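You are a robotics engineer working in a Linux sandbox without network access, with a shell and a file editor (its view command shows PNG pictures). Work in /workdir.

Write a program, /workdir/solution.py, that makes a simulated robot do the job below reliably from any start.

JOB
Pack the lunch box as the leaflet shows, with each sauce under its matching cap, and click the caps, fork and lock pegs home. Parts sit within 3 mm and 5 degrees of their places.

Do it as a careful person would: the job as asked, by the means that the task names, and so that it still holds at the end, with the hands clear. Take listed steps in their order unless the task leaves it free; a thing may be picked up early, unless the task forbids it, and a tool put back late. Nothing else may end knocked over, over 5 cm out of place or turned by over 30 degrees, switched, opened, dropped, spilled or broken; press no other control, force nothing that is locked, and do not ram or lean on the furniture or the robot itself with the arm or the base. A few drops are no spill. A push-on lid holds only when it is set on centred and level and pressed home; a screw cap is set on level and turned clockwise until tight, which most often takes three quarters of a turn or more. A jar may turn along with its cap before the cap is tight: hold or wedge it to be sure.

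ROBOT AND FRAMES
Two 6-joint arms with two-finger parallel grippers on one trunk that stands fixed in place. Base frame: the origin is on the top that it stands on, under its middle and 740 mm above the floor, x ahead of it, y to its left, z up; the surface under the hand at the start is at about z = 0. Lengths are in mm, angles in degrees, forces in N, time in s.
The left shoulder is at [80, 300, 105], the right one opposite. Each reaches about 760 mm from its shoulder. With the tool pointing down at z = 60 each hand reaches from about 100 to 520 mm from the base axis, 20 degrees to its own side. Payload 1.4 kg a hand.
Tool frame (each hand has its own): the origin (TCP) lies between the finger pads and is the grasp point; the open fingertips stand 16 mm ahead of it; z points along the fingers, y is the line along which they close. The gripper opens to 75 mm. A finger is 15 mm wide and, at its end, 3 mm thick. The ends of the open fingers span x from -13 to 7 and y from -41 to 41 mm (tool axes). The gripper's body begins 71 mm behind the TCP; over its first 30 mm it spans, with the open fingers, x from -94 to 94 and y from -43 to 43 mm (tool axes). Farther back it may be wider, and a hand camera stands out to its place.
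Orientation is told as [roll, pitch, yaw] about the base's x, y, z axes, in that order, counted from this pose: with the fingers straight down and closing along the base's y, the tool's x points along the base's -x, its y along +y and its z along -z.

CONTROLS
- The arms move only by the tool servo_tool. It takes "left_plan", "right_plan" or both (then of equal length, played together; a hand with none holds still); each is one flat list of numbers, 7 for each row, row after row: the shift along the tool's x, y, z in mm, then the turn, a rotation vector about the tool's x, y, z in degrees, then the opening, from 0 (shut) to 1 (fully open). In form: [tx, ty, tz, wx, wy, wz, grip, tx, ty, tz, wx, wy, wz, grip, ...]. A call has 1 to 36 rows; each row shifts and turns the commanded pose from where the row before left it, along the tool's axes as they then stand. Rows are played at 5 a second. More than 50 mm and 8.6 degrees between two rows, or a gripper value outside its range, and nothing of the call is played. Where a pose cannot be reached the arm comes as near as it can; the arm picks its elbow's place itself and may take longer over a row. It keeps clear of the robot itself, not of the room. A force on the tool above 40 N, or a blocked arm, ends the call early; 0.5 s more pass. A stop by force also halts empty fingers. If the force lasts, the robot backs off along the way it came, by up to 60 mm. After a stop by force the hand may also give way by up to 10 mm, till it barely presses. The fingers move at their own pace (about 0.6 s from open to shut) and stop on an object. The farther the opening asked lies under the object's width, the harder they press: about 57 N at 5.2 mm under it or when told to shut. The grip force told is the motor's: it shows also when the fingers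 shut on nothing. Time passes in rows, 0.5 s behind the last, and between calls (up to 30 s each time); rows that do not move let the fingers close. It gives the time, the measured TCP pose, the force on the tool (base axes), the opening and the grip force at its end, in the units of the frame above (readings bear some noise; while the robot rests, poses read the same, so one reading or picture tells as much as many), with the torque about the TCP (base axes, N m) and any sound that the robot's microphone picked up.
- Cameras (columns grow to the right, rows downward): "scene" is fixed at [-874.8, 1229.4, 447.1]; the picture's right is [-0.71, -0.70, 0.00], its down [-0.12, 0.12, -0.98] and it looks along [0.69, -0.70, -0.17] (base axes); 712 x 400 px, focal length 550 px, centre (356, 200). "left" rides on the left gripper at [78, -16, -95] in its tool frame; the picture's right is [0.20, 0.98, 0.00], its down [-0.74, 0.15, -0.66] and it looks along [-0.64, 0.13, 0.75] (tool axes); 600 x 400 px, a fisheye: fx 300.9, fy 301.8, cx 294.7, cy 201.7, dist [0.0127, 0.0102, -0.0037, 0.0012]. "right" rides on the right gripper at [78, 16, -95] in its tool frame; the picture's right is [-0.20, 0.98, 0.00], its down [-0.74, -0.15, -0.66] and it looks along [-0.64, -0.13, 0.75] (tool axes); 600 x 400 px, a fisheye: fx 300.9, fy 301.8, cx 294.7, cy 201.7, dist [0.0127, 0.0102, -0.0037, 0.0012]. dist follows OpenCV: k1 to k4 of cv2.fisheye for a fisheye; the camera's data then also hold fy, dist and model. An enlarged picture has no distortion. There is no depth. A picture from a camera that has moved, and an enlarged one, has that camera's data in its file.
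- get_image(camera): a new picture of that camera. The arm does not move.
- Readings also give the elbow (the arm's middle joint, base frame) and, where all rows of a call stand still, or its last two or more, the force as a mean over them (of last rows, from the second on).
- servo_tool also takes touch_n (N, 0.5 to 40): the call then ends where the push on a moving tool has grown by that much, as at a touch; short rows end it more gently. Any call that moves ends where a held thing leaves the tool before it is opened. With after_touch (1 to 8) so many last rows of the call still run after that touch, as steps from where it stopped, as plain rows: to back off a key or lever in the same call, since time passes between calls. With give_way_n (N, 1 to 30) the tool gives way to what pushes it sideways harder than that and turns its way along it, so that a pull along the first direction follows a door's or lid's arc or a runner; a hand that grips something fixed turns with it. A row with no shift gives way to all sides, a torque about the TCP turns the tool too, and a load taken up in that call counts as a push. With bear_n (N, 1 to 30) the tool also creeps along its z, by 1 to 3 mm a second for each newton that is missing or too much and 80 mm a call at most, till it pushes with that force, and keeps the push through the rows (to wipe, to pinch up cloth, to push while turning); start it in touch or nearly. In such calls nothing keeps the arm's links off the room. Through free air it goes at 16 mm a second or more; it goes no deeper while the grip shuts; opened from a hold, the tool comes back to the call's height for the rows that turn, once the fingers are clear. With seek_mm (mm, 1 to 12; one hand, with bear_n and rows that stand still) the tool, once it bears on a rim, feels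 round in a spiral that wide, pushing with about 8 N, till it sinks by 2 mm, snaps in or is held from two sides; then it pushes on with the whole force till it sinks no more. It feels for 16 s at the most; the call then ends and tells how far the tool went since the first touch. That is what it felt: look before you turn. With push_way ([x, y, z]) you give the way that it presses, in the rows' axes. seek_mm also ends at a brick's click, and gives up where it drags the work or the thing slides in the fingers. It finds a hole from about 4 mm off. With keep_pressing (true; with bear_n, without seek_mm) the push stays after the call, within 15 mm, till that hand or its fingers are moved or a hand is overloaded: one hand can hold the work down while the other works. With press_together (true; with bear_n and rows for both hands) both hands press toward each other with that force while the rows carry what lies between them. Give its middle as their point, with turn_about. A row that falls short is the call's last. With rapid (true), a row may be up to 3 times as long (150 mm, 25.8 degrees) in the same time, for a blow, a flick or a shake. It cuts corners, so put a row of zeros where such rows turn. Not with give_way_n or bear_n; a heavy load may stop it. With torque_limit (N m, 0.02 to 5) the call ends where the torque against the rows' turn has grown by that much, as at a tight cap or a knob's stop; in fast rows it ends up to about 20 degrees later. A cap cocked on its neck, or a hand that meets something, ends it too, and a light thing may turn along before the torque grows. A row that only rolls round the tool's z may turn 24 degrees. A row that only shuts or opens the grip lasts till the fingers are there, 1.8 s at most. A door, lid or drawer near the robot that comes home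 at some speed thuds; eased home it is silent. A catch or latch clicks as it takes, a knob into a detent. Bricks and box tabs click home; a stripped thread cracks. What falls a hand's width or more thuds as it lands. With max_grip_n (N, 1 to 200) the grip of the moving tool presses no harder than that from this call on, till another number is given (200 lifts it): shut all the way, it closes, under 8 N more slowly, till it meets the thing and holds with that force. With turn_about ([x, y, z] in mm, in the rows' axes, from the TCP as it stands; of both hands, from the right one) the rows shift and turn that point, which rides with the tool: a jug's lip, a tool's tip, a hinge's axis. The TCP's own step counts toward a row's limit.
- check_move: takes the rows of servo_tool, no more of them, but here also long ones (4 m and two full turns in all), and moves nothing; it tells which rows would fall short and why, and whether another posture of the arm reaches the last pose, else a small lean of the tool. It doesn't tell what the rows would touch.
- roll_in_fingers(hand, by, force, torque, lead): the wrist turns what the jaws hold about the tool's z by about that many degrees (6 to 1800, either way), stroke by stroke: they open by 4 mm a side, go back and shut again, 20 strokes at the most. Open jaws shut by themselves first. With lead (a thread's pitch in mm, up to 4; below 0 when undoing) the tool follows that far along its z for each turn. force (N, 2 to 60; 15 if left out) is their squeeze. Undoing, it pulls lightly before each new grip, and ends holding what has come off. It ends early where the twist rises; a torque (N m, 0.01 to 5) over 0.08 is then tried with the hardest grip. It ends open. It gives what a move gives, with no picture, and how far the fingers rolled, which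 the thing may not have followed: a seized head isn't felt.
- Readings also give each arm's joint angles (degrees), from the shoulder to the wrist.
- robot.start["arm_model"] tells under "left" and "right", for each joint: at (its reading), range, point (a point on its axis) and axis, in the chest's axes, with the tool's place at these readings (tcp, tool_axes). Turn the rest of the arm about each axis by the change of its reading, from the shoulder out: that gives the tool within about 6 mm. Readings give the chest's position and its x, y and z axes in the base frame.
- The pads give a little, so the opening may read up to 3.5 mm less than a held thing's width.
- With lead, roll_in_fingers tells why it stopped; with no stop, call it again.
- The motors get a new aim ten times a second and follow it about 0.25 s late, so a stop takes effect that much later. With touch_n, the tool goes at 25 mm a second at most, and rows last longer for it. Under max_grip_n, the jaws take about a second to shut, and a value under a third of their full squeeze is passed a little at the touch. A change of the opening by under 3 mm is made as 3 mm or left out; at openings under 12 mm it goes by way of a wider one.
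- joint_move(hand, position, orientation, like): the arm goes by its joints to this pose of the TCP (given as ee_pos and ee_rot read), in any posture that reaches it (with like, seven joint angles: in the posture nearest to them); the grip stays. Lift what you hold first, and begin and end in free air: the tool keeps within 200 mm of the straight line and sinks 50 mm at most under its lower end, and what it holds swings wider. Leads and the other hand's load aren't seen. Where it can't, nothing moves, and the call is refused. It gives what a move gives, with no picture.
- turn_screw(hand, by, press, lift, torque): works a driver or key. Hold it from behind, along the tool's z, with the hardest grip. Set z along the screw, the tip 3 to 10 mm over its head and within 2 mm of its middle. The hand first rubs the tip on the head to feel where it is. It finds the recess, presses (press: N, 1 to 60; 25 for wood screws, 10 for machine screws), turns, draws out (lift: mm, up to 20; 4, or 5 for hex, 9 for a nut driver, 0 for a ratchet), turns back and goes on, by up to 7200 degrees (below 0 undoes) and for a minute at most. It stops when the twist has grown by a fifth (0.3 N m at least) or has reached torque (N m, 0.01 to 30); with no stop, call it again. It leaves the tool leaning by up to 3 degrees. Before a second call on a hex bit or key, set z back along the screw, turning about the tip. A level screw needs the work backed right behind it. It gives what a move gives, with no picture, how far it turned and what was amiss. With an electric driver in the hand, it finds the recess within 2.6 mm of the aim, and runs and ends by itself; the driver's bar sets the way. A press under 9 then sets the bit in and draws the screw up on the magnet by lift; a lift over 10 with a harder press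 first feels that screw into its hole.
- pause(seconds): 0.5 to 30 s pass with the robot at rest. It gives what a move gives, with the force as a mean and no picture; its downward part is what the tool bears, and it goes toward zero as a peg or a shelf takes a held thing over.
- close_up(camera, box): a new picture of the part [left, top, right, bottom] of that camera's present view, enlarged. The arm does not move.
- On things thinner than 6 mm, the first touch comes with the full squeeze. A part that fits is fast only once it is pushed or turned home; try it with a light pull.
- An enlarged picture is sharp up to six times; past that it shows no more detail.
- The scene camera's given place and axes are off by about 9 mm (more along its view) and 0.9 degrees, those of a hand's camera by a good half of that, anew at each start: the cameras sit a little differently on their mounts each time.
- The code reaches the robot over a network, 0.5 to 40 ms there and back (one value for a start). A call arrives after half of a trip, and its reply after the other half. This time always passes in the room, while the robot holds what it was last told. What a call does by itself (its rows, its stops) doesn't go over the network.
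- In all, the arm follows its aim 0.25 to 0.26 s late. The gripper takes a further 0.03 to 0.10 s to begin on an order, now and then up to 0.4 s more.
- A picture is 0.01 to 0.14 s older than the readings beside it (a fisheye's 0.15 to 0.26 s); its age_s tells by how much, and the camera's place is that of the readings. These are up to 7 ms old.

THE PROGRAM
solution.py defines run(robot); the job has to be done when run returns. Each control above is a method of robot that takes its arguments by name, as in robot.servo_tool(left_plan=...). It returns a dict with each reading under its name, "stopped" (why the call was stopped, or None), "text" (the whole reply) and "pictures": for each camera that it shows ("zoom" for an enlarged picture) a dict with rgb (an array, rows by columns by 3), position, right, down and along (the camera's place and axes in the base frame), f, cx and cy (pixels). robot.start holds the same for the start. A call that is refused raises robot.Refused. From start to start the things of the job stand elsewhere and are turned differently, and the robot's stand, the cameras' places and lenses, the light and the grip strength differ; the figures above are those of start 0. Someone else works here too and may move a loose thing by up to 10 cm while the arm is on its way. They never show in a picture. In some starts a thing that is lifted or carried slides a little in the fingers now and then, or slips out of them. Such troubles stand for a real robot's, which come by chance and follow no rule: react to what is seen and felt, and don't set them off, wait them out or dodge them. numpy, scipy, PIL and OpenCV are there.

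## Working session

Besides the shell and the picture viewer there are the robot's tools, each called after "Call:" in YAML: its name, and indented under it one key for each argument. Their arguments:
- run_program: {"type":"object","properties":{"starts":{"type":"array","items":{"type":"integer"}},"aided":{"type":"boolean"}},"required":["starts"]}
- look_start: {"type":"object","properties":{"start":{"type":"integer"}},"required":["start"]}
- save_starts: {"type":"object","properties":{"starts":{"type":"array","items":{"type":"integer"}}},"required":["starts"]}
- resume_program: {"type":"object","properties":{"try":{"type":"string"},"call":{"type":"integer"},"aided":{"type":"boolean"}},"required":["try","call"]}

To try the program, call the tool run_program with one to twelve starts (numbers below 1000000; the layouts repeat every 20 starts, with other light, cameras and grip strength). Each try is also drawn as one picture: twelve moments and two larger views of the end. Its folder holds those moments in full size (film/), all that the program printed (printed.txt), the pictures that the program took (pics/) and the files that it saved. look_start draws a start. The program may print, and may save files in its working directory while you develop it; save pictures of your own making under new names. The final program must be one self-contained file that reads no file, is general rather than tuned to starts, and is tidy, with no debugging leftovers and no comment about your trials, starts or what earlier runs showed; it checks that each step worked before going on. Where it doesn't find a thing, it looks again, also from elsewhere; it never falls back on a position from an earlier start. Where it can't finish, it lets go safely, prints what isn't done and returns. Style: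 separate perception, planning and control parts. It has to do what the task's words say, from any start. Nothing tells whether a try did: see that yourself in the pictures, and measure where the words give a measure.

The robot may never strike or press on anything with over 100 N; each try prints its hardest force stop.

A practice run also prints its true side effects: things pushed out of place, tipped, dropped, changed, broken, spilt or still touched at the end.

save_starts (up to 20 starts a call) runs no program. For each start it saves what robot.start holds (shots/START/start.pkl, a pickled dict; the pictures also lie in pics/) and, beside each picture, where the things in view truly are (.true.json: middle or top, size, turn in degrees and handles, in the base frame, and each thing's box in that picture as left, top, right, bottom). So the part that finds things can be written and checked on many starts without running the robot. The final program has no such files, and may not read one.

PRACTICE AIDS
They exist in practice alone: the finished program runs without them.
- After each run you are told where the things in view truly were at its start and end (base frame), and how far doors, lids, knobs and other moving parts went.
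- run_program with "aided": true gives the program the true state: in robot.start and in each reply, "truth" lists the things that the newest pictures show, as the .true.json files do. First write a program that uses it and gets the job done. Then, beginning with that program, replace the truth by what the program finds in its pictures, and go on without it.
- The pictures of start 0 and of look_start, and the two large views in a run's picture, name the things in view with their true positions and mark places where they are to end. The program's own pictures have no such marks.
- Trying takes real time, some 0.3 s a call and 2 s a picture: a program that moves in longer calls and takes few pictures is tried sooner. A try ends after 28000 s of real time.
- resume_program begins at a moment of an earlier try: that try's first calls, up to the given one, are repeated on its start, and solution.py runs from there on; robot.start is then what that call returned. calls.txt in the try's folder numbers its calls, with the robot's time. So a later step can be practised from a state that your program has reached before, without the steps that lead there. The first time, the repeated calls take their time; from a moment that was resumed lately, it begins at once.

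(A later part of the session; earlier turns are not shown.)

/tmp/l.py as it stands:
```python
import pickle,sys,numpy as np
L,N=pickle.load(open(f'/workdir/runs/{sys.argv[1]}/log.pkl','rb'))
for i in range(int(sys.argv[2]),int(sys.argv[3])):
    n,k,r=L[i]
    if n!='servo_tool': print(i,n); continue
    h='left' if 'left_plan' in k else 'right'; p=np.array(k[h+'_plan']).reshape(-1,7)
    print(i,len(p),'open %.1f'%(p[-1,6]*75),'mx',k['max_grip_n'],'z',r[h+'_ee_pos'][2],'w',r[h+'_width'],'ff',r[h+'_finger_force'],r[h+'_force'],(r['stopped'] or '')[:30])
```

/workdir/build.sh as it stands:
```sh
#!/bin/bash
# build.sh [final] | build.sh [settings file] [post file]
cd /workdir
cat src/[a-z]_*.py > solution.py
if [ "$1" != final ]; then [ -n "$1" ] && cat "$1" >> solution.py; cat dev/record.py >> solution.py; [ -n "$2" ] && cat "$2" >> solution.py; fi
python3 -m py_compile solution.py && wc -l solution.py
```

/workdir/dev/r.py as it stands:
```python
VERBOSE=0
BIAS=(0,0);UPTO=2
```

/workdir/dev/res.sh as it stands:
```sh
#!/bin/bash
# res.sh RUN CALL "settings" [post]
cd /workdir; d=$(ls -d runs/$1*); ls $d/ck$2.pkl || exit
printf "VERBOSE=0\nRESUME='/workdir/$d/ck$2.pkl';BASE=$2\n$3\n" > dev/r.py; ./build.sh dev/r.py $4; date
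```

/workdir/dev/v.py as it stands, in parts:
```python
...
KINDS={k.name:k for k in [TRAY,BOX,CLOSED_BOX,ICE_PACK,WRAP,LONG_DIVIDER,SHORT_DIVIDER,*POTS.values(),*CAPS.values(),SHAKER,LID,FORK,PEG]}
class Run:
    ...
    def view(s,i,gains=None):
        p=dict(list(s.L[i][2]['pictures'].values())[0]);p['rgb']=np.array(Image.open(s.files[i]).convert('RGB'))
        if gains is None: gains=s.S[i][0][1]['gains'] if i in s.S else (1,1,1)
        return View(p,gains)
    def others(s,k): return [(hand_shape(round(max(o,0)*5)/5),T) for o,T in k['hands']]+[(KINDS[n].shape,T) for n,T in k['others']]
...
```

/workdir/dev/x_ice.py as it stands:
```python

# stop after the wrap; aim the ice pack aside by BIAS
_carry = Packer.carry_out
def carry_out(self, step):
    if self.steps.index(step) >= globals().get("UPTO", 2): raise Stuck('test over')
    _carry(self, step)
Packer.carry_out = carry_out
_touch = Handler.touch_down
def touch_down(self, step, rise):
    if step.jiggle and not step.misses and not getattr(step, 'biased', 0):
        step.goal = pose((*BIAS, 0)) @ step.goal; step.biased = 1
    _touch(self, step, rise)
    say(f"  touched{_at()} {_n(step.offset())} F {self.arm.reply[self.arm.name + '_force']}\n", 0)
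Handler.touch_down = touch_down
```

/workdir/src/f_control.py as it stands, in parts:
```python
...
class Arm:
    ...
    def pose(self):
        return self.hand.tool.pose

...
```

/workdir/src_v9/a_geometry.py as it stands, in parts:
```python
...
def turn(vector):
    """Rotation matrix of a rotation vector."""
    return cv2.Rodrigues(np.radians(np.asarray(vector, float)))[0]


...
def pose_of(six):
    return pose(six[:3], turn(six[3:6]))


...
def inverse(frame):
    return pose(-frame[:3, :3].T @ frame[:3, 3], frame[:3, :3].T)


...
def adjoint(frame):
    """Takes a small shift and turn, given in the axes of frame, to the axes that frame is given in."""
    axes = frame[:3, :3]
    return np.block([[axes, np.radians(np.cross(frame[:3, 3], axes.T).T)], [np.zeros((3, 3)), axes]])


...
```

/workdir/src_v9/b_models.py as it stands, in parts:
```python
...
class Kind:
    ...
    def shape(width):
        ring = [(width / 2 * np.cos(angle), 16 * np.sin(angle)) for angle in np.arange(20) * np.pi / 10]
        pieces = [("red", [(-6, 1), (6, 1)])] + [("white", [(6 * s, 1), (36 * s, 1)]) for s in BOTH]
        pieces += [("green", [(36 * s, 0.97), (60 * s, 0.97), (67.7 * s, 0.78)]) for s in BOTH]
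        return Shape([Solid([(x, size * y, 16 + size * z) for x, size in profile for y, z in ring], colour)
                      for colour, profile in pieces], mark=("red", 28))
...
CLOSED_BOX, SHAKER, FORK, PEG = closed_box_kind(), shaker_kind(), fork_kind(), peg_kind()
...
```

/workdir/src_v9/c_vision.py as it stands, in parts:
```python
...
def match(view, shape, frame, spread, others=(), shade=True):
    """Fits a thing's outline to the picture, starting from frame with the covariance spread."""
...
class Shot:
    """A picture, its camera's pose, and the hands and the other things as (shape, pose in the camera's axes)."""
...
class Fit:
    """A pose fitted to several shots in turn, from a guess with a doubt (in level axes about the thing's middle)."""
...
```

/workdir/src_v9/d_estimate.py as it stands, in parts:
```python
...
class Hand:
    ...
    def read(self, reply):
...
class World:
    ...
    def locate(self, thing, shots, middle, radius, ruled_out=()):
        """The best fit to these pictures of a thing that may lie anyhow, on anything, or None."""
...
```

Call:
run_program:
  starts: [108,64,52]
  aided: true

```text
start 108: the program ran to its end; ended at 291 s after 153 calls; force stops 0; side effects: none; picture: runs/058_start108/film.png
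truly, at the start (base frame, mm): lunch box middle [329.0, 18.0, 33.0], turned -82.0 degrees; ice pack middle [428.0, 371.0, 12.0], turned -89.0 degrees; rolled lettuce wrap middle [358.0, 370.0, 20.0], turned -89.0 degrees; long divider middle [298.0, 357.0, 30.0], turned -89.0 degrees; short divider middle [300.0, 223.0, 30.0], turned -89.0 degrees; ketchup pot middle [243.0, 352.0, 26.0], turned -89.0 degrees; mustard pot middle [244.0, 282.0, 26.0], turned -89.0 degrees; mayo pot middle [242.0, 422.0, 26.0], turned -89.0 degrees; mini shaker middle [243.0, 212.0, 29.0], turned -89.0 degrees; lunch box lid middle [367.0, -229.0, 20.0], turned -94.0 degrees; red pot cap middle [297.0, -370.0, 10.0], turned -94.0 degrees; yellow pot cap middle [432.0, -379.0, 10.0], turned -94.0 degrees; white pot cap middle [364.0, -374.0, 10.0], turned -94.0 degrees; lunch fork middle [244.0, -212.0, 17.0], turned -94.0 degrees; lock peg middle [430.0, 224.0, 19.0], turned -89.0 degrees; lock peg middle [365.0, 223.0, 19.0], turned -89.0 degrees
truly, at the end (base frame, mm): lunch box middle [204.0, 8.0, 33.0], turned 166.0 degrees; ice pack middle [194.0, -32.0, 12.0], turned -14.0 degrees; rolled lettuce wrap middle [193.0, -33.0, 36.0], turned 166.0 degrees; long divider middle [298.0, 357.0, 30.0], turned -89.0 degrees; short divider middle [300.0, 223.0, 30.0], turned -89.0 degrees; ketchup pot middle [243.0, 352.0, 26.0], turned -89.0 degrees; mustard pot middle [244.0, 282.0, 26.0], turned -89.0 degrees; mayo pot middle [242.0, 422.0, 26.0], turned -89.0 degrees; mini shaker middle [243.0, 212.0, 29.0], turned -89.0 degrees; lunch box lid middle [367.0, -229.0, 20.0], turned -94.0 degrees; red pot cap middle [297.0, -370.0, 10.0], turned -94.0 degrees; yellow pot cap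 middle [432.0, -379.0, 10.0], turned -94.0 degrees; white pot cap middle [364.0, -374.0, 10.0], turned -94.0 degrees; lunch fork middle [244.0, -212.0, 17.0], turned -94.0 degrees; lock peg middle [430.0, 224.0, 19.0], turned -89.0 degrees; lock peg middle [365.0, 223.0, 19.0], turned -89.0 degrees
missing [] box [332.6 8.6] -82@44
  touched@96 [-0.2 -0.8 1.4 0.8 0.3 0.2] F [-0.2, -2.8, 0.6]
  touched@146 [0.4 0.7 0.4 0.4 0.1 -0.1] F [0.4, 0.0, 2.4]
Stopped: test over. Not done: long divider, short divider, ketchup pot, mustard pot, mayo pot, red cap, yellow cap, white cap, shaker, lid, fork, lock peg, lock peg.

start 64: the program ran to its end; ended at 301 s after 153 calls; force stops 0; side effects: none; picture: runs/058_start64/film.png
truly, at the start (base frame, mm): lunch box middle [254.0, 19.0, 33.0], turned 108.0 degrees; ice pack middle [427.0, 372.0, 12.0], turned -89.0 degrees; rolled lettuce wrap middle [357.0, 371.0, 20.0], turned -89.0 degrees; long divider middle [297.0, 358.0, 30.0], turned -89.0 degrees; short divider middle [298.0, 223.0, 30.0], turned -89.0 degrees; ketchup pot middle [242.0, 353.0, 26.0], turned -89.0 degrees; mustard pot middle [243.0, 283.0, 26.0], turned -89.0 degrees; mayo pot middle [241.0, 423.0, 26.0], turned -89.0 degrees; mini shaker middle [241.0, 213.0, 29.0], turned -89.0 degrees; lunch box lid middle [345.0, -245.0, 20.0], turned -78.0 degrees; red pot cap middle [316.0, -400.0, 10.0], turned -78.0 degrees; yellow pot cap middle [449.0, -371.0, 10.0], turned -78.0 degrees; white pot cap middle [383.0, -385.0, 10.0], turned -78.0 degrees; lunch fork middle [222.0, -263.0, 17.0], turned -78.0 degrees; lock peg middle [428.0, 225.0, 19.0], turned -89.0 degrees; lock peg middle [363.0, 224.0, 19.0], turned -89.0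 degrees
truly, at the end (base frame, mm): lunch box middle [189.0, -55.0, 33.0], turned 105.0 degrees; ice pack middle [150.0, -66.0, 12.0], turned 105.0 degrees; rolled lettuce wrap middle [148.0, -66.0, 36.0], turned 105.0 degrees; long divider middle [297.0, 358.0, 30.0], turned -89.0 degrees; short divider middle [298.0, 223.0, 30.0], turned -89.0 degrees; ketchup pot middle [242.0, 353.0, 26.0], turned -89.0 degrees; mustard pot middle [243.0, 283.0, 26.0], turned -89.0 degrees; mayo pot middle [241.0, 423.0, 26.0], turned -89.0 degrees; mini shaker middle [242.0, 213.0, 29.0], turned -89.0 degrees; lunch box lid middle [345.0, -245.0, 20.0], turned -78.0 degrees; red pot cap middle [316.0, -400.0, 10.0], turned -78.0 degrees; yellow pot cap middle [449.0, -371.0, 10.0], turned -78.0 degrees; white pot cap middle [383.0, -385.0, 10.0], turned -78.0 degrees; lunch fork middle [222.0, -263.0, 17.0], turned -78.0 degrees; lock peg middle [428.0, 225.0, 19.0], turned -89.0 degrees; lock peg middle [363.0, 224.0, 19.0], turned -89.0 degrees
missing [] box [257.0 11.8] 107@44
  touched@97 [-0.8 -1.4 0.9 0.5 0.4 0.0] F [-0.6, -2.0, -0.3]
  touched@146 [0.4 0.2 0.9 0.0 0.2 0.1] F [0.1, -1.6, 1.0]
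Stopped: test over. Not done: long divider, short divider, ketchup pot, mustard pot, mayo pot, red cap, yellow cap, white cap, shaker, lid, fork, lock peg, lock peg.

start 52: the program ran to its end; ended at 385 s after 165 calls; force stops 0; side effects: none; picture: runs/058_start52/film.png
truly, at the start (base frame, mm): lunch box middle [323.0, -85.0, 33.0], turned -91.0 degrees; ice pack middle [416.0, 285.0, 12.0], turned -90.0 degrees; rolled lettuce wrap middle [346.0, 284.0, 20.0], turned -90.0 degrees; long divider middle [286.0, 272.0, 30.0], turned -90.0 degrees; short divider middle [287.0, 137.0, 30.0], turned -90.0 degrees; ketchup pot middle [231.0, 267.0, 26.0], turned -90.0 degrees; mustard pot middle [232.0, 197.0, 26.0], turned -90.0 degrees; mayo pot middle [231.0, 337.0, 27.0], turned -90.0 degrees; lunch box lid middle [326.0, -331.0, 20.0], turned -77.0 degrees; red pot cap middle [300.0, -486.0, 10.0], turned -77.0 degrees; yellow pot cap middle [432.0, -456.0, 10.0], turned -77.0 degrees; white pot cap middle [366.0, -471.0, 10.0], turned -77.0 degrees; lunch fork middle [203.0, -350.0, 17.0], turned -77.0 degrees; lock peg middle [417.0, 138.0, 19.0], turned -90.0 degrees; lock peg middle [352.0, 138.0, 19.0], turned -90.0 degrees; first lunch tray middle [325.0, 232.0, 9.0], turned -90.0 degrees
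truly, at the end (base frame, mm): lunch box middle [206.0, -62.0, 33.0], turned 150.0 degrees; ice pack middle [185.0, -98.0, 12.0], turned 150.0 degrees; rolled lettuce wrap middle [186.0, -99.0, 36.0], turned 150.0 degrees; long divider middle [286.0, 272.0, 31.0], turned -90.0 degrees; short divider middle [287.0, 137.0, 30.0], turned -90.0 degrees; ketchup pot middle [231.0, 267.0, 26.0], turned -90.0 degrees; mustard pot middle [232.0, 197.0, 26.0], turned -90.0 degrees; mayo pot middle [231.0, 337.0, 27.0], turned -90.0 degrees; mini shaker middle [230.0, 127.0, 29.0], turned -90.0 degrees; lunch box lid middle [326.0, -331.0, 20.0], turned -77.0 degrees; red pot cap middle [300.0, -486.0, 10.0], turned -77.0 degrees; yellow pot cap middle [432.0, -456.0, 10.0], turned -77.0 degrees; white pot cap middle [366.0, -471.0, 10.0], turned -77.0 degrees; lunch fork middle [203.0, -350.0, 17.0], turned -77.0 degrees; lock peg middle [417.0, 138.0, 19.0], turned -90.0 degrees; lock peg middle [352.0, 137.0, 19.0], turned -90.0 degrees
found mayo pot@65 [230 335 26] 0 true [231 337 27] 0
missing [] box [323.5 -84.7] -91@65
  touched@121 [0.7 -0.3 0.4 0.2 0.0 0.1] F [0.7, -2.4, -0.2]
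  touched@158 [0.2 -0.2 1.0 -0.1 0.0 0.2] F [0.7, -0.7, 2.8]
Stopped: test over. Not done: long divider, short divider, ketchup pot, mustard pot, mayo pot, red cap, yellow cap, white cap, shaker, lid, fork, lock peg, lock peg.
```

```bash
cd /workdir; python3 /tmp/l.py 058_start108 118 153; python3 /tmp/l.py 058_start64 118 153 | grep stopped;  python3 /tmp/l.py 058_start52 130 165 | grep stopped
```

```text
118 get_image
119 3 open 31.3 mx 5.0 z 101.7 w 30.4 ff 4.1 [-1.2, 0.2, -1.1] 
120 2 open 31.3 mx 5.0 z 103.2 w 30.4 ff 4.1 [0.2, 1.4, -0.9] 
121 2 open 31.3 mx 5.0 z 104.0 w 30.4 ff 4.7 [-1.2, 0.2, -2.2] 
122 3 open 31.3 mx 5.0 z 96.0 w 30.4 ff 4.2 [-0.2, -0.1, 0.0] 
123 3 open 31.3 mx 5.0 z 89.8 w 30.4 ff 4.1 [-0.7, 0.0, -0.6] 
124 6 open 31.3 mx 5.0 z 80.9 w 30.4 ff 4.8 [-0.1, -0.1, -0.1] 
125 4 open 31.3 mx 5.0 z 71.1 w 30.4 ff 4.1 [-0.1, 0.1, -0.4] 
126 3 open 31.3 mx 5.0 z 63.3 w 30.4 ff 4.0 [0.2, -0.5, -0.5] 
127 3 open 31.3 mx 5.0 z 54.1 w 30.4 ff 4.4 [0.0, -0.2, 0.0] 
128 2 open 31.3 mx 5.0 z 54.1 w 30.4 ff 4.2 [-0.2, -0.4, 0.1] 
129 get_image
130 2 open 31.3 mx 5.0 z 56.9 w 30.4 ff 4.6 [-0.3, 0.7, -1.5] 
131 2 open 31.3 mx 5.0 z 54.9 w 30.4 ff 4.2 [-0.3, -0.6, -1.2] 
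132 2 open 31.3 mx 5.0 z 54.5 w 30.4 ff 4.0 [-0.3, -0.9, -0.9] 
133 2 open 31.3 mx 5.0 z 56.5 w 30.4 ff 4.6 [0.6, -1.6, -0.1] 
134 2 open 31.3 mx 5.0 z 56.4 w 30.4 ff 4.1 [0.5, -0.2, -1.0] 
135 get_image
136 2 open 31.3 mx 5.0 z 54.1 w 30.4 ff 4.4 [1.4, -1.5, -0.3] 
137 2 open 31.3 mx 5.0 z 56.4 w 30.4 ff 4.2 [-1.5, 1.0, -0.7] 
138 2 open 31.3 mx 5.0 z 54.1 w 30.4 ff 4.3 [0.8, -1.0, -1.4] 
139 2 open 31.3 mx 5.0 z 54.9 w 30.4 ff 4.0 [-0.7, 0.9, -1.4] 
140 2 open 31.3 mx 5.0 z 55.0 w 30.4 ff 4.2 [0.4, 0.4, -1.1] 
141 get_image
142 2 open 31.3 mx 5.0 z 53.6 w 30.4 ff 3.7 [0.6, 0.1, -1.9] 
143 2 open 31.3 mx 5.0 z 52.3 w 30.4 ff 4.2 [1.0, -0.5, -0.8] 
144 2 open 31.3 mx 5.0 z 52.5 w 30.4 ff 4.6 [-0.5, 0.8, -0.5] 
145 2 open 31.3 mx 5.0 z 52.6 w 30.4 ff 4.0 [-0.9, 1.2, -0.8] 
146 3 open 31.3 mx 5.0 z 49.8 w 30.4 ff 4.9 [0.4, 0.0, 2.4] 
147 2 open 31.3 mx 5.0 z 49.8 w 30.4 ff 4.3 [0.8, -0.3, 1.9] 
148 2 open 42.0 mx 5.0 z 49.8 w 42.4 ff 0.0 [-0.4, -0.1, 0.9] 
149 8 open 42.0 mx 5.0 z 103.8 w 42.4 ff 0.1 [-0.5, 0.7, -2.0] 
150 4 open 75.0 mx 5.0 z 112.0 w 75.0 ff 0.0 [-0.8, 0.9, -0.6] 
151 get_image
152 36 open 75.0 mx 5.0 z 158.8 w 75.0 ff 0.1 [0.6, -1.0, 1.7] 
```

```bash
cd /workdir && dev/res.sh 056_start64 113 "BIAS=(0,0);UPTO=2" dev/x_ice.py
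```

```text
runs/056_start64/ck113.pkl
2563 solution.py
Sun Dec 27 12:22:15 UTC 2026
```

Call:
resume_program:
  try: "runs/056_start64"
  call: 113
  aided: true

```text
start 64: the program ran to its end; ended at 290 s after 44 calls; force stops 0; side effects: none; picture: runs/059_start64/film.png
truly, at the start (base frame, mm): lunch box middle [254.0, 19.0, 33.0], turned 108.0 degrees; ice pack middle [427.0, 372.0, 12.0], turned -89.0 degrees; rolled lettuce wrap middle [357.0, 371.0, 20.0], turned -89.0 degrees; long divider middle [297.0, 358.0, 30.0], turned -89.0 degrees; short divider middle [298.0, 223.0, 30.0], turned -89.0 degrees; ketchup pot middle [242.0, 353.0, 26.0], turned -89.0 degrees; mustard pot middle [243.0, 283.0, 26.0], turned -89.0 degrees; mayo pot middle [241.0, 423.0, 26.0], turned -89.0 degrees; mini shaker middle [241.0, 213.0, 29.0], turned -89.0 degrees; lunch box lid middle [345.0, -245.0, 20.0], turned -78.0 degrees; red pot cap middle [316.0, -400.0, 10.0], turned -78.0 degrees; yellow pot cap middle [449.0, -371.0, 10.0], turned -78.0 degrees; white pot cap middle [383.0, -385.0, 10.0], turned -78.0 degrees; lunch fork middle [222.0, -263.0, 17.0], turned -78.0 degrees; lock peg middle [428.0, 225.0, 19.0], turned -89.0 degrees; lock peg middle [363.0, 224.0, 19.0], turned -89.0 degrees
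truly, at the end (base frame, mm): lunch box middle [215.0, -16.0, 33.0], turned 135.0 degrees; ice pack middle [185.0, -44.0, 12.0], turned 134.0 degrees; rolled lettuce wrap middle [186.0, -46.0, 36.0], turned 135.0 degrees; long divider middle [297.0, 358.0, 30.0], turned -89.0 degrees; short divider middle [298.0, 223.0, 30.0], turned -89.0 degrees; ketchup pot middle [242.0, 353.0, 26.0], turned -89.0 degrees; mustard pot middle [243.0, 283.0, 26.0], turned -89.0 degrees; mayo pot middle [241.0, 423.0, 26.0], turned -89.0 degrees; mini shaker middle [241.0, 213.0, 29.0], turned -89.0 degrees; lunch box lid middle [345.0, -245.0, 20.0], turned -78.0 degrees; red pot cap middle [316.0, -400.0, 10.0], turned -78.0 degrees; yellow pot cap middle [449.0, -371.0, 10.0], turned -78.0 degrees; white pot cap middle [383.0, -385.0, 10.0], turned -78.0 degrees; lunch fork middle [222.0, -263.0, 17.0], turned -78.0 degrees; lock peg middle [428.0, 225.0, 19.0], turned -89.0 degrees; lock peg middle [363.0, 224.0, 19.0], turned -89.0 degrees
  touched@37 [-0.7 0.8 0.9 0.2 0.2 -0.0] F [0.3, -1.6, 2.8]
STUCK test over
```

```bash
cd /workdir; python3 /tmp/l.py 059_start64 26 44
```

```text
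26 2 open 31.3 mx 5.0 z 54.6 w 31.6 ff 2.6 [0.4, -0.2, -0.4] 
27 get_image
28 2 open 31.3 mx 5.0 z 53.2 w 31.6 ff 2.5 [0.7, 0.8, -0.3] 
29 2 open 31.3 mx 5.0 z 53.3 w 31.6 ff 3.0 [0.2, 0.3, -0.8] 
30 2 open 31.3 mx 5.0 z 52.8 w 31.6 ff 2.9 [0.8, 0.3, -0.7] 
31 2 open 31.3 mx 5.0 z 52.9 w 31.6 ff 2.9 [-1.1, 0.9, -0.8] 
32 3 open 31.3 mx 5.0 z 51.0 w 31.6 ff 2.5 [-0.5, 0.7, 2.0] 
33 2 open 31.3 mx 5.0 z 53.7 w 31.6 ff 3.0 [0.2, 1.4, -1.3] 
34 2 open 31.3 mx 5.0 z 53.4 w 31.6 ff 3.0 [-0.3, 0.2, -0.6] 
35 2 open 31.3 mx 5.0 z 53.3 w 31.6 ff 3.1 [-0.4, 1.2, -1.0] 
36 2 open 31.3 mx 5.0 z 52.6 w 31.6 ff 2.6 [-0.2, -0.2, -1.3] 
37 3 open 31.3 mx 5.0 z 50.4 w 31.6 ff 2.6 [0.3, -1.6, 2.8] 
38 2 open 31.3 mx 5.0 z 50.5 w 31.6 ff 3.1 [1.5, -1.1, 1.6] 
39 2 open 42.0 mx 5.0 z 50.3 w 42.5 ff 0.0 [0.3, -0.3, -0.1] 
40 8 open 42.0 mx 5.0 z 102.6 w 42.5 ff 0.1 [-0.5, 1.3, -1.2] 
41 4 open 75.0 mx 5.0 z 108.9 w 75.1 ff 0.0 [-0.1, 0.1, -1.1] 
42 get_image
43 36 open 75.0 mx 5.0 z 160.3 w 75.1 ff 0.0 [0.2, 0.0, 0.9] 
```

```bash
cd /workdir && for k in fork "ice pack" lid wrap; do echo "== $k"; grep -h -B6 "found $k" runs/*/trace.txt runs/*/printed.txt 2>/dev/null | grep -E "found $k" | sort -u | awk '{print $NF}' | sort -n | uniq -c | tr '\n' ';'; echo; done; echo; python3 - <<'E'
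import glob,re,collections
c=collections.Counter();n=0
for f in sorted(glob.glob('/workdir/runs/0[4-5]*/trace.txt')):
    t=open(f).read()
    if 'DROP' in t or not t.startswith('missing') and not t.startswith('  locate'): continue
    if '[14@' not in t: continue
    n+=1
    for m in re.finditer(r'TROUBLE@\d+ (stopped in row (\d+).*left the tool|the [a-z ]+ is not in the fingers)[^\n]*\n(?:[^\n]*locate[^\n]*\n)+found ([a-z ]+)@[^\n]*',t):
        print(f[14:26],m[2],m[0].split('\n')[-1])
print(n)
E
```

```text
== fork
     19 0;      1 3;
== ice pack
      7 0;      1 13;      1 180;
== lid
      1 0;      1 3;
== wrap
      3 89;      2 90;      1 135;

041_start19/ 6 found lid@520 [320 -325 20] 0 true [320 -325 20] 0
041_start3/t 24 found red cap@372 [337 -354 21] 1 true [334 -351 21] 0
051_start29/ None found fork@635 [245 -31 80] 1 true [236 -28 81] 0
051_start29/ None found fork@662 [244 -31 80] 0 true [236 -28 81] 0
051_start29/ None found fork@682 [245 -32 80] 0 true [236 -28 81] 0
051_start29/ None found fork@706 [244 -31 80] 1 true [236 -28 81] 0
051_start29/ None found fork@729 [245 -32 80] 1 true [236 -28 81] 0
051_start29/ None found fork@747 [245 -31 80] 1 true [236 -28 81] 0
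051_start29/ None found fork@770 [245 -31 80] 1 true [236 -28 81] 0
051_start38/ 10 found ice pack@91 [425 397 12] 1 true [419 396 12] 0
051_start39/ 10 found fork@595 [355 -77 5] 2 true [357 -77 6] 0
051_start39/ None found fork@615 [415 -69 5] 3 true [415 -68 6] 0
056_start69/ 35 found ice pack@106 [353 81 8] 1 true [348 77 8] 180
056_start69/ None found ice pack@128 [418 15 8] 0
056_start69/ None found long divider@233 [303 363 31] 2 true [299 360 31] 2
48
```

```bash
cd /workdir && sed -n 286,390p src/c_vision.py; grep -n "def tilt_of" -A4 src/a_geometry.py; cat dev/fk.py | head -40
```

```text
def likely_poses(shot, kind, places, step, axes=np.eye(3), count=5):
    """The poses on a grid of places, at any yaw of these axes, at which the picture shows most of the kind's outline.

    What the hands hide is left out, and so is colour that the known things account for. Gives (score, pose) pairs.
    """
    view, to_camera, shape = shot.view, inverse(shot.camera), kind.shape_at(axes)
    hidden, rest = view.covered(shot.hands), resting(shape, axes)
    taken = {solid.colour: view.covered(shot.known, solid.colour) for solid in shape.looks}
    if shape.mark:
        colour, height = shape.mark
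        alike = (unlikeness(view.rgb, colour) < (0.3 if colour in VEILED else 0.75)) & ~view.covered(shot.known, colour)
        pixels = view.pixels(carry(to_camera, places + carry(rest, (0, 0, height))))
        alike = cv2.dilate(alike.astype(np.uint8), np.ones((3, 3), np.uint8)) > 0
        places = places[view.shows(pixels) & sample(alike, pixels)]

    def scores_of(contour, frame, shifts, which):
        pixels = view.pixels(carry(frame, contour.points[which]) + (shifts @ shot.camera[:3, :3])[:, None])
        across = (contour.normals * np.maximum(0.8 * step * contour.scale, 2)[:, None])[which]
        visible, worth = view.shows(pixels) & ~sample(hidden, pixels), np.zeros(pixels.shape[:2])
        for colour in set(contour.colours[which]):
            mine = contour.colours[which] == colour
            inner, outer = pixels[:, mine] - across[mine], pixels[:, mine] + across[mine]
            ends = ends_colour(colour, sample(view.rgb, inner), sample(view.rgb, outer))
            worth[:, mine] = ends * ~sample(taken[colour], inner)
        needed = np.where(np.isin(contour.colours[which], FAINT), 0.25, 1.0)
        return (worth * visible) @ needed / (0.75 * visible @ needed + 0.25 * needed.sum())

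    period = kind.period if abs(axes[2, 2]) > 0.99 else 360
    turn_step = min(20, np.degrees(1.6 * step / shape.radius))
    tiles = np.unique(places[:, :2] // (30 * step), axis=0, return_inverse=True)[1].ravel()
    scored = []
    for tile, yaw in itertools.product(set(tiles), np.linspace(0, period, int(period / turn_step) + 1, endpoint=False)):
        spots = places[tiles == tile]
        middle = spots.mean(0)
        frame = to_camera @ flat_pose(*middle, yaw) @ rest
        contour = Contour(view, shape, frame, spacing=max(3, shape.radius / 10), clipped=False)
        few = np.nonzero(~np.isin(contour.colours, FAINT))[0]
        if len(few) < 8:
            continue
        spots = spots[np.argsort(-scores_of(contour, frame, spots - middle, few[::len(few) // 16 + 1]))[:60]]
        scores = scores_of(contour, frame, spots - middle, slice(None))
        scored += [(scores[i], spots[i], yaw) for i in np.argsort(-scores)[:10] if scores[i] > 0.25]
    best = []
    for score, spot, yaw in sorted(scored, key=lambda entry: -entry[0]):
        new = (np.linalg.norm(spot - other) > 3 * step or abs(wrap(yaw - turned, period or 360)) > 3 * turn_step
               for _, other, turned in best)
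        if len(best) < count and all(new):
            best.append((score, spot, yaw))
    return [(score, flat_pose(*spot, yaw) @ rest) for score, spot, yaw in best]


class Fit:
    """A pose fitted to several shots in turn, from a guess with a doubt (in level axes about the thing's middle)."""

    def __init__(self, kind, frame, doubt, shots, favour=0.0):
        self.kind, self.frame, self.shots, self.merit, self.sightings = kind, frame, shots, favour, []
        shape, root = kind.shape_at(frame), adjoint(inverse(frame) @ pose(self.middle))
        self.spread, between = (root * doubt) @ (root * doubt).T, (root * SHOT_DOUBT) @ (root * SHOT_DOUBT).T
        for shot in shots:
            expected = inverse(shot.camera) @ self.frame
            found = match(shot.view, shape, expected, self.spread + between, shot.hands + shot.known)
            self.merit += 3 * found.length - 2 * found.in_view - found.surprise
            if found.good():
                self.frame, self.spread = self.frame @ pose_of(found.change), found.spread
                self.sightings.append((shot, self.frame))
            elif not self.sightings:
                break
        self.spread = self.spread + between

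    @property
    def middle(self):
        return carry(self.frame, (0, 0, self.kind.shape.height / 2))

    def brightness(self, points):
        """For each sighting, the log brightness at rows of points of the thing; nan where they are hidden."""
        for shot, frame in self.sightings:
            seen = carry(inverse(shot.camera) @ frame, points.reshape(-1, 3))
            pixels = shot.view.pixels(seen)
            clear = shot.view.shows(pixels)
            for other, there in shot.hands + shot.known:
                for solid in other.bulk:
                    clear &= solid.entry(inverse(there)[:3, 3], carry(inverse(there), seen)) > 0.97
            light = np.log(shot.view.colours(pixels[None])[0].max(-1) + 12)
            yield np.where(clear, light, np.nan).reshape(points.shape[:2])

    def shows_rim(self):
        """Whether the upper face of a round thing is darker inside than at its edge, as a hollow is."""
        shape, angles = self.kind.shape, np.linspace(0, 2 * np.pi, 36, endpoint=False)
        ring = np.c_[np.cos(angles), np.sin(angles)]
        rings = np.array([level(ring * (shape.radius - inset), shape.height) for inset in np.arange(0, 5.1, 0.5)])
        steps = np.concatenate([light[1:4].max(0) - light[5:9].min(0) for light in self.brightness(rings)])
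        return np.isfinite(steps).any() and np.nanmedian(steps) > 0.04

    def relief(self, low, high):
        """How uneven the middle of a plate's upper face looks, between two heights of the plate."""
        x, z = np.meshgrid(np.arange(-22, 22.1), np.arange(low, high + 0.1))
        points = np.stack([x, np.full(x.shape, 3 * np.sign(self.frame[2, 1])), z], -1)
        bends = np.concatenate([np.diff(light[::2, ::2], 2, axis).ravel()
                                for light in self.brightness(points) for axis in (0, 1)])
        return np.nanmean(np.abs(bends)) if np.isfinite(bends).any() else 0
88:def tilt_of(frame):
89-    return np.degrees(np.arccos(np.clip(frame[2, 2], -1, 1)))
90-
91-
92-def wrap(angle, period=360.0):
"""fk.py: the fork's place along the clip as the first look after letting go has it, by prior"""
from v import *
for d in sorted(glob.glob('/workdir/runs/04[0-8]_*')+glob.glob('/workdir/runs/03[6-8]_*')):
    if not os.path.exists(d+'/log.pkl'): continue
    try: R=Run(d.split('/')[-1])
    except Exception as e: continue
    out=[]
    for i in R.files:
        ks=[k for n,k in R.S.get(i,[]) if n=='fork' and not k['held']];bs=[k for n,k in R.S.get(i,[]) if n=='closed box']
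        tr={t['name']:t for t in R.L[i][2].get('truth') or []}
        if not(ks and bs and 'lunch fork' in tr and 'lunch box lid' in tr): continue
        b,t=tr['lunch box lid'],tr['lunch fork'];p=carry(inverse(flat_pose(*b['centre'][:2],0,b['yaw'])),t['centre'])
        if p[2]<78: continue
        kb=bs[0];B=kb['frame']@pose_of(kb['change']);v=R.view(i);seat=flat_pose(7.7,-42,75.3);s=f"{i} T({p[0]-7.7:.1f},{p[2]-81:.0f}):"
        for doubt in ((1,1,1,1,1,1),(3,1,1,1,1,1),(3,1,.5,1,.5,1)):
            m=match(v,FORK.shape,B@seat,np.diag(np.square(doubt))+.1*np.eye(6),R.others(ks[0]))
            s+=f" {m.change[0]:.1f},{m.change[2]:.1f}"
        out.append(s)
        if len(out)>1: break
    if out: print(d.split('/')[-1],' | '.join(out),flush=True)
```

```bash
cd /workdir && cat dev/lib.py | head -20; cat > dev/flip.py <<'E'
"""flip.py [runs]: merit of the fitted face and of the other one, for logged finds of the ice pack and the fork"""
from v import *
dirs=[d for a in (sys.argv[1:] or ['0[3-9]']) for d in sorted(glob.glob(f'/workdir/runs/{a}*'))]
for d in dirs:
    if not os.path.exists(d+'/trace.txt') or not os.path.exists(d+'/log.pkl'): continue
    import re
    t=open(d+'/trace.txt').read(); fs=list(re.finditer(r'found (ice pack|fork)@(\d+)([^\n]*)',t))
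    if not fs: continue
    R=Run(d.split('/')[-1])
    for m in fs:
        name,n=m[1],int(m[2]);kind=KINDS[name]
        fr=[k['frame'] for i,a,k in R.N if i==n and a==('fit',name)]
        sh=[(i,k) for i,a,k in R.N if n-12<i<=n and a==('shot',name)][-3:][::-1]
        if not fr or fr[0] is None or len(sh)<3: continue
        shots=[Shot(R.view(i,k['gains']),k['camera'],R.others(k)[:2],R.others(k)[2:]) for i,k in sh]
        h=kind.shape.height/2;other=pose((0,0,h),turn((180,0,0)))@pose((0,0,-h))
        f=fr[0] if fr[0][2,2]>0 else fr[0]@other
        s=''
        for doubt in ((2,2,1,1,1,1),(2,2,3,2,2,1)):
            a,b=(Fit(kind,g,doubt,shots) for g in (f,f@other)); s+=f' up {a.merit:.0f}/{len(a.sightings)} down {b.merit:.0f}/{len(b.sightings)} |'
        print(d.split('/')[-1],name,n,s,m[3],flush=True)
E
cd dev && OMP_NUM_THREADS=1 python3 flip.py 2>&1 | tail -40
```

```text
import sys,pickle,json,time,glob
for _f in sorted(glob.glob('/workdir/src/[a-z]_*.py')):
    exec(compile(open(_f).read(),_f,'exec'))
from PIL import Image
from scipy.optimize import least_squares
np.set_printoptions(precision=2,suppress=True,linewidth=200)
def overlay(view,sets,scale=1):
    im=cv2.resize(view.rgb.clip(0,255).astype(np.uint8),None,fx=scale,fy=scale,interpolation=cv2.INTER_CUBIC)
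    for px,col in sets:
        for u,v in px:
            if abs(u)<5000 and abs(v)<5000: cv2.circle(im,(int(((u+.5)*scale-.5)*16),int(((v+.5)*scale-.5)*16)),14,col,-1,cv2.LINE_AA,4)
    return im
def sheet(ims,cols,out='/workdir/pics/m.png',scale=1):
    h=max(i.shape[0] for i in ims);w=max(i.shape[1] for i in ims)
    W=np.zeros((h*((len(ims)+cols-1)//cols),w*cols,3),np.uint8)
    for k,i in enumerate(ims): W[h*(k//cols):h*(k//cols)+i.shape[0],w*(k%cols):w*(k%cols)+i.shape[1]]=i
    if scale!=1: W=cv2.resize(W,None,fx=scale,fy=scale,interpolation=cv2.INTER_AREA)
    Image.fromarray(W).save(out)
def show(view,solids,T,others=(),scale=1):
    c=Contour(view,solids,T,others)
033_start4 fork 193  up 694/3 down 681/3 | up 679/3 down 691/3 |  [298 -211 9] 1 true [306 -216 10] 0
034_start7 ice pack 116  up 469/3 down 442/3 | up 486/3 down 467/3 |  [210 -15 12] 1 true [212 -22 12] 0
034_start7 ice pack 202  up 443/3 down 363/3 | up 380/3 down 384/3 |  [217 -31 13] 0 true [221 -39 12] 0
034_start7 ice pack 269  up 505/3 down 461/3 | up 486/3 down 447/3 |  [210 -34 12] 0 true [214 -41 12] 0
034_start7 ice pack 307  up 510/3 down 402/3 | up 524/3 down 391/3 |  [209 -8 12] 0 true [212 -15 12] 0
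041_start19 fork 570  up 868/3 down 864/3 | up 867/3 down 875/3 |  [308 -337 9] 1 true [308 -337 10] 0
041_start3 fork 621  up 909/3 down 772/3 | up 915/3 down 771/3 |  [281 -419 10] 0 true [278 -415 10] 0
048_start23 fork 573  up 747/3 down 634/3 | up 728/3 down 703/3 |  [281 -416 10] 2 true [272 -415 10] 0
051_start29 fork 635  up 551/3 down 192/3 | up 567/3 down 217/3 |  [245 -31 80] 1 true [236 -28 81] 0
051_start29 fork 662  up 563/3 down 201/3 | up 606/3 down 171/3 |  [244 -31 80] 0 true [236 -28 81] 0
051_start29 fork 682  up 278/3 down -93/3 | up 303/3 down -108/3 |  [245 -32 80] 0 true [236 -28 81] 0
051_start29 fork 706  up 547/3 down 253/3 | up 563/3 down 281/3 |  [244 -31 80] 1 true [236 -28 81] 0
051_start29 fork 729  up 393/3 down 63/3 | up 392/3 down 83/3 |  [245 -32 80] 1 true [236 -28 81] 0
051_start29 fork 747  up 400/3 down 67/3 | up 421/3 down 89/3 |  [245 -31 80] 1 true [236 -28 81] 0
051_start29 fork 770  up 550/3 down 217/3 | up 574/3 down 218/3 |  [245 -31 80] 1 true [236 -28 81] 0
051_start38 ice pack 91  up 951/3 down 865/3 | up 940/3 down 861/3 |  [425 397 12] 1 true [419 396 12] 0
051_start39 fork 574  up 646/3 down 536/3 | up 669/3 down 542/3 |  [358 -78 5] 1 true [359 -77 6] 0
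051_start39 fork 595  up 645/3 down 485/3 | up 629/3 down 576/3 |  [355 -77 5] 2 true [357 -77 6] 0
051_start39 fork 615  up 358/3 down 176/3 | up 385/3 down 153/3 |  [415 -69 5] 3 true [415 -68 6] 0
054_start59 fork 596  up 748/3 down 502/3 | up 755/3 down 552/3 |  [360 -77 5] 1 true [361 -76 6] 0
054_start63 fork 610  up 773/3 down 574/3 | up 766/3 down 606/3 |  [255 -391 9] 0 true [251 -389 10] 0
056_start69 ice pack 106  up 359/3 down 637/3 | up 373/3 down 601/3 |  [353 81 8] 1 true [348 77 8] 180
056_start69 ice pack 128  up 504/3 down 783/3 | up 522/3 down 773/3 |  [418 15 8] 0
056_start79 fork 578  up 867/3 down 765/3 | up 829/3 down 842/3 |  [306 -368 9] 4 true [309 -366 10] 0
056_start79 fork 616  up 652/3 down 282/3 | up 647/3 down 294/3 |  [130 -41 78] 3 true [131 -40 78] 3
```

```bash
cd /workdir && cat > dev/flip2.py <<'E'
"""flip2.py runs: both faces in the two pictures before each take of the ice pack and the fork"""
from v import *
import re
dirs=[d for a in sys.argv[1:] for d in sorted(glob.glob(f'/workdir/runs/{a}*'))]
for d in dirs:
    if not os.path.exists(d+'/trace.txt') or not os.path.exists(d+'/log.pkl'): continue
    t=open(d+'/trace.txt').read(); R=Run(d.split('/')[-1]); out=''
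    for m in re.finditer(r'(ice pack|fork)@(\d+) (left|right)',t):
        name,n=m[1],int(m[2]);kind=KINDS[name];h=kind.shape.height/2;other=pose((0,0,h),turn((180,0,0)))@pose((0,0,-h))
        out+=f' | {name[:3]}@{n}'
        for i in [i for i in R.S if n-16<i<n and any(a==name and not k['held'] for a,k in R.S[i])][-2:]:
            k=[k for a,k in R.S[i] if a==name][0];v=R.view(i);ms=[]
            pr=k['prior']+np.diag(np.square((3,3,1,.5,.5,2)))
            for T in (np.eye(4),other):
                A=adjoint(inverse(T));x=match(v,kind.shape,k['frame']@pose_of(k['change'])@T,A@pr@A.T,R.others(k));ms.append(x)
            out+=' %.2f-%.2f(%d)'%(ms[0].support,ms[1].support,sum(s*(3*x.length-2*x.in_view-x.surprise) for s,x in zip((1,-1),ms)))
    print(d.split('/')[-1],out,flush=True)
E
cd dev && OMP_NUM_THREADS=1 python3 flip2.py 056 054_start59 054_start63 051_start39 048_start23 041_start19 041_start3 033_start4 2>&1 | tail -40
```

```text
056_start52  | ice@97 0.95-0.96(24) 0.96-0.96(41) | for@570 0.99-0.98(28) 0.94-0.93(12)
056_start64  | ice@72 0.91-0.92(31) 0.91-0.94(20) | for@636 0.96-0.93(37) 0.97-0.94(42)
056_start65  | ice@76 0.92-0.91(38) 0.94-0.94(36) | for@602 0.84-0.81(47) 0.82-0.84(-10)
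056_start66  | ice@94 0.93-0.95(15) 0.94-0.96(24) | for@660 0.99-0.97(23) 0.98-0.95(36)
056_start67  | ice@74 0.95-0.96(29) 0.98-0.97(49) | for@513 0.91-0.90(20) 0.93-0.92(19)
056_start68  | ice@70 0.92-0.96(-6) 0.97-0.99(26) | for@592 0.99-0.96(32) 0.98-0.91(76)
056_start69  | ice@95 0.95-0.96(23) 0.97-0.98(32) | ice@141 0.85-0.97(-75) 0.84-1.00(-107) | for@709 0.92-0.92(11) 0.88-0.80(64)
056_start70  | ice@72 0.93-0.89(74) 0.95-0.95(40) | for@553 0.84-0.80(38) 0.94-0.92(23)
056_start71  | ice@88 0.88-0.87(38) 0.93-0.89(58) | ice@141 0.77-0.75(25) 0.75-0.73(26) | for@613 0.93-0.91(20) 0.94-0.91(42)
056_start79  | ice@96 0.95-0.96(25) 0.96-0.99(21) | for@561 0.93-0.92(21) 0.93-0.94(-6) | for@587 0.18-0.18(27) 0.28-0.17(98) | for@626 0.99-0.99(-2) 1.00-0.92(45)
056_start80  | ice@73 0.95-0.97(24) 0.97-0.96(43) | for@592 0.96-0.94(20) 0.97-0.89(93)
056_start81  | ice@69 0.90-0.87(56) 0.94-0.91(61) | for@586 0.93-0.91(33) 0.81-0.82(-3)
054_start59  | ice@83 0.91-0.91(37) 0.94-0.95(27) | for@577 0.83-0.89(-54) 0.80-0.83(-21) | for@606 0.79-0.77(16) 0.84-0.76(84)
054_start63  | ice@77 0.94-0.95(32) 0.96-0.94(46) | for@593 0.87-0.86(14) 0.77-0.81(-27) | for@621 0.99-0.99(21) 0.97-0.98(8)
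051_start39  | ice@79 0.94-0.96(15) 0.96-0.98(23) | for@554 0.85-0.85(10) 0.89-0.87(30) | for@583 0.91-0.86(54) 0.85-0.83(41) | for@624 0.94-0.92(27) 0.86-0.87(-2)
048_start23  | ice@76 0.88-0.87(31) 0.93-0.93(29) | for@556 0.85-0.84(3) 0.83-0.84(-8) | for@581 0.95-0.94(26) 0.89-0.83(70)
041_start19  | ice@84 0.93-0.94(23) 0.96-0.96(35) | for@552 0.86-0.82(50) 0.87-0.86(21) | for@580 0.91-0.88(33) 0.84-0.82(27)
041_start3  | ice@72 0.92-0.92(28) 0.93-0.96(11) | for@601 0.96-0.95(10) 0.96-0.96(0) | for@631 0.98-0.96(28) 0.98-0.96(19)
033_start4  | for@181 1.00-0.99(11) 0.99-0.93(68) | for@202 0.95-0.95(10) 0.98-0.97(22)
```

```bash
cd /workdir && cat > dev/flip3.py <<'E'
"""flip3.py runs: both faces of the resting fork in every picture, by the parallax of its head"""
from v import *
rows=[]
kind=FORK;h=kind.shape.height/2;other=pose((0,0,h),turn((180,0,0)))@pose((0,0,-h))
for d in [d for a in sys.argv[1:] for d in sorted(glob.glob(f'/workdir/runs/{a}*'))]:
    R=Run(d.split('/')[-1])
    for i in R.S:
        ks=[k for a,k in R.S[i] if a=='fork' and not k['held'] and k['support']>.7 and k['length']>200]
        if not ks or i not in R.files: continue
        k=ks[0];v=R.view(i);F=k['frame']@pose_of(k['change']);ms=[]
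        pr=k['spread']+np.diag(np.square((2,2,1,1,1,2)))
        for T in (np.eye(4),other):
            A=adjoint(inverse(T));ms.append(match(v,kind.shape,F@T,A@pr@A.T,R.others(k)))
        c=inverse(F)[:3,3]-(45,0,5);par=4.1*abs(c[1])/np.linalg.norm(c)**2*300
        rows.append((par,sum(s*(3*x.length-2*x.in_view-x.surprise) for s,x in zip((1,-1),ms)),(k['camera']@F)[2,3]))
rows=np.array(rows)
for a,b in zip((0,.5,1,1.5,2,2.5,3,4),(.5,1,1.5,2,2.5,3,4,9)):
    r=rows[(rows[:,0]>=a)&(rows[:,0]<b)&(rows[:,2]<40)]
    print(a,len(r),np.sort(r[:,1]).round().astype(int)[:30])
E
cd dev && OMP_NUM_THREADS=1 python3 flip3.py 056 054 051 2>&1 | tail -40
```

```text
0 15 [-39  -5  13  15  16  21  21  23  24  24  25  29  29  42  45]
0.5 65 [-40 -20 -15 -13  -5  -4   2   4   7   7   8  10  11  11  11  11  12  13  13  13  13  14  15  15  16  16  17  18  18  19]
1 10 [ 6  7 15 18 28 29 40 67 73 74]
1.5 23 [-19  -3  -2  16  19  27  33  38  41  44  54  56  57  85  91  94  99 105 110 120 129 140 150]
2 7 [ 68  87  87  89 119 143 173]
2.5 0 []
3 0 []
4 0 []
```

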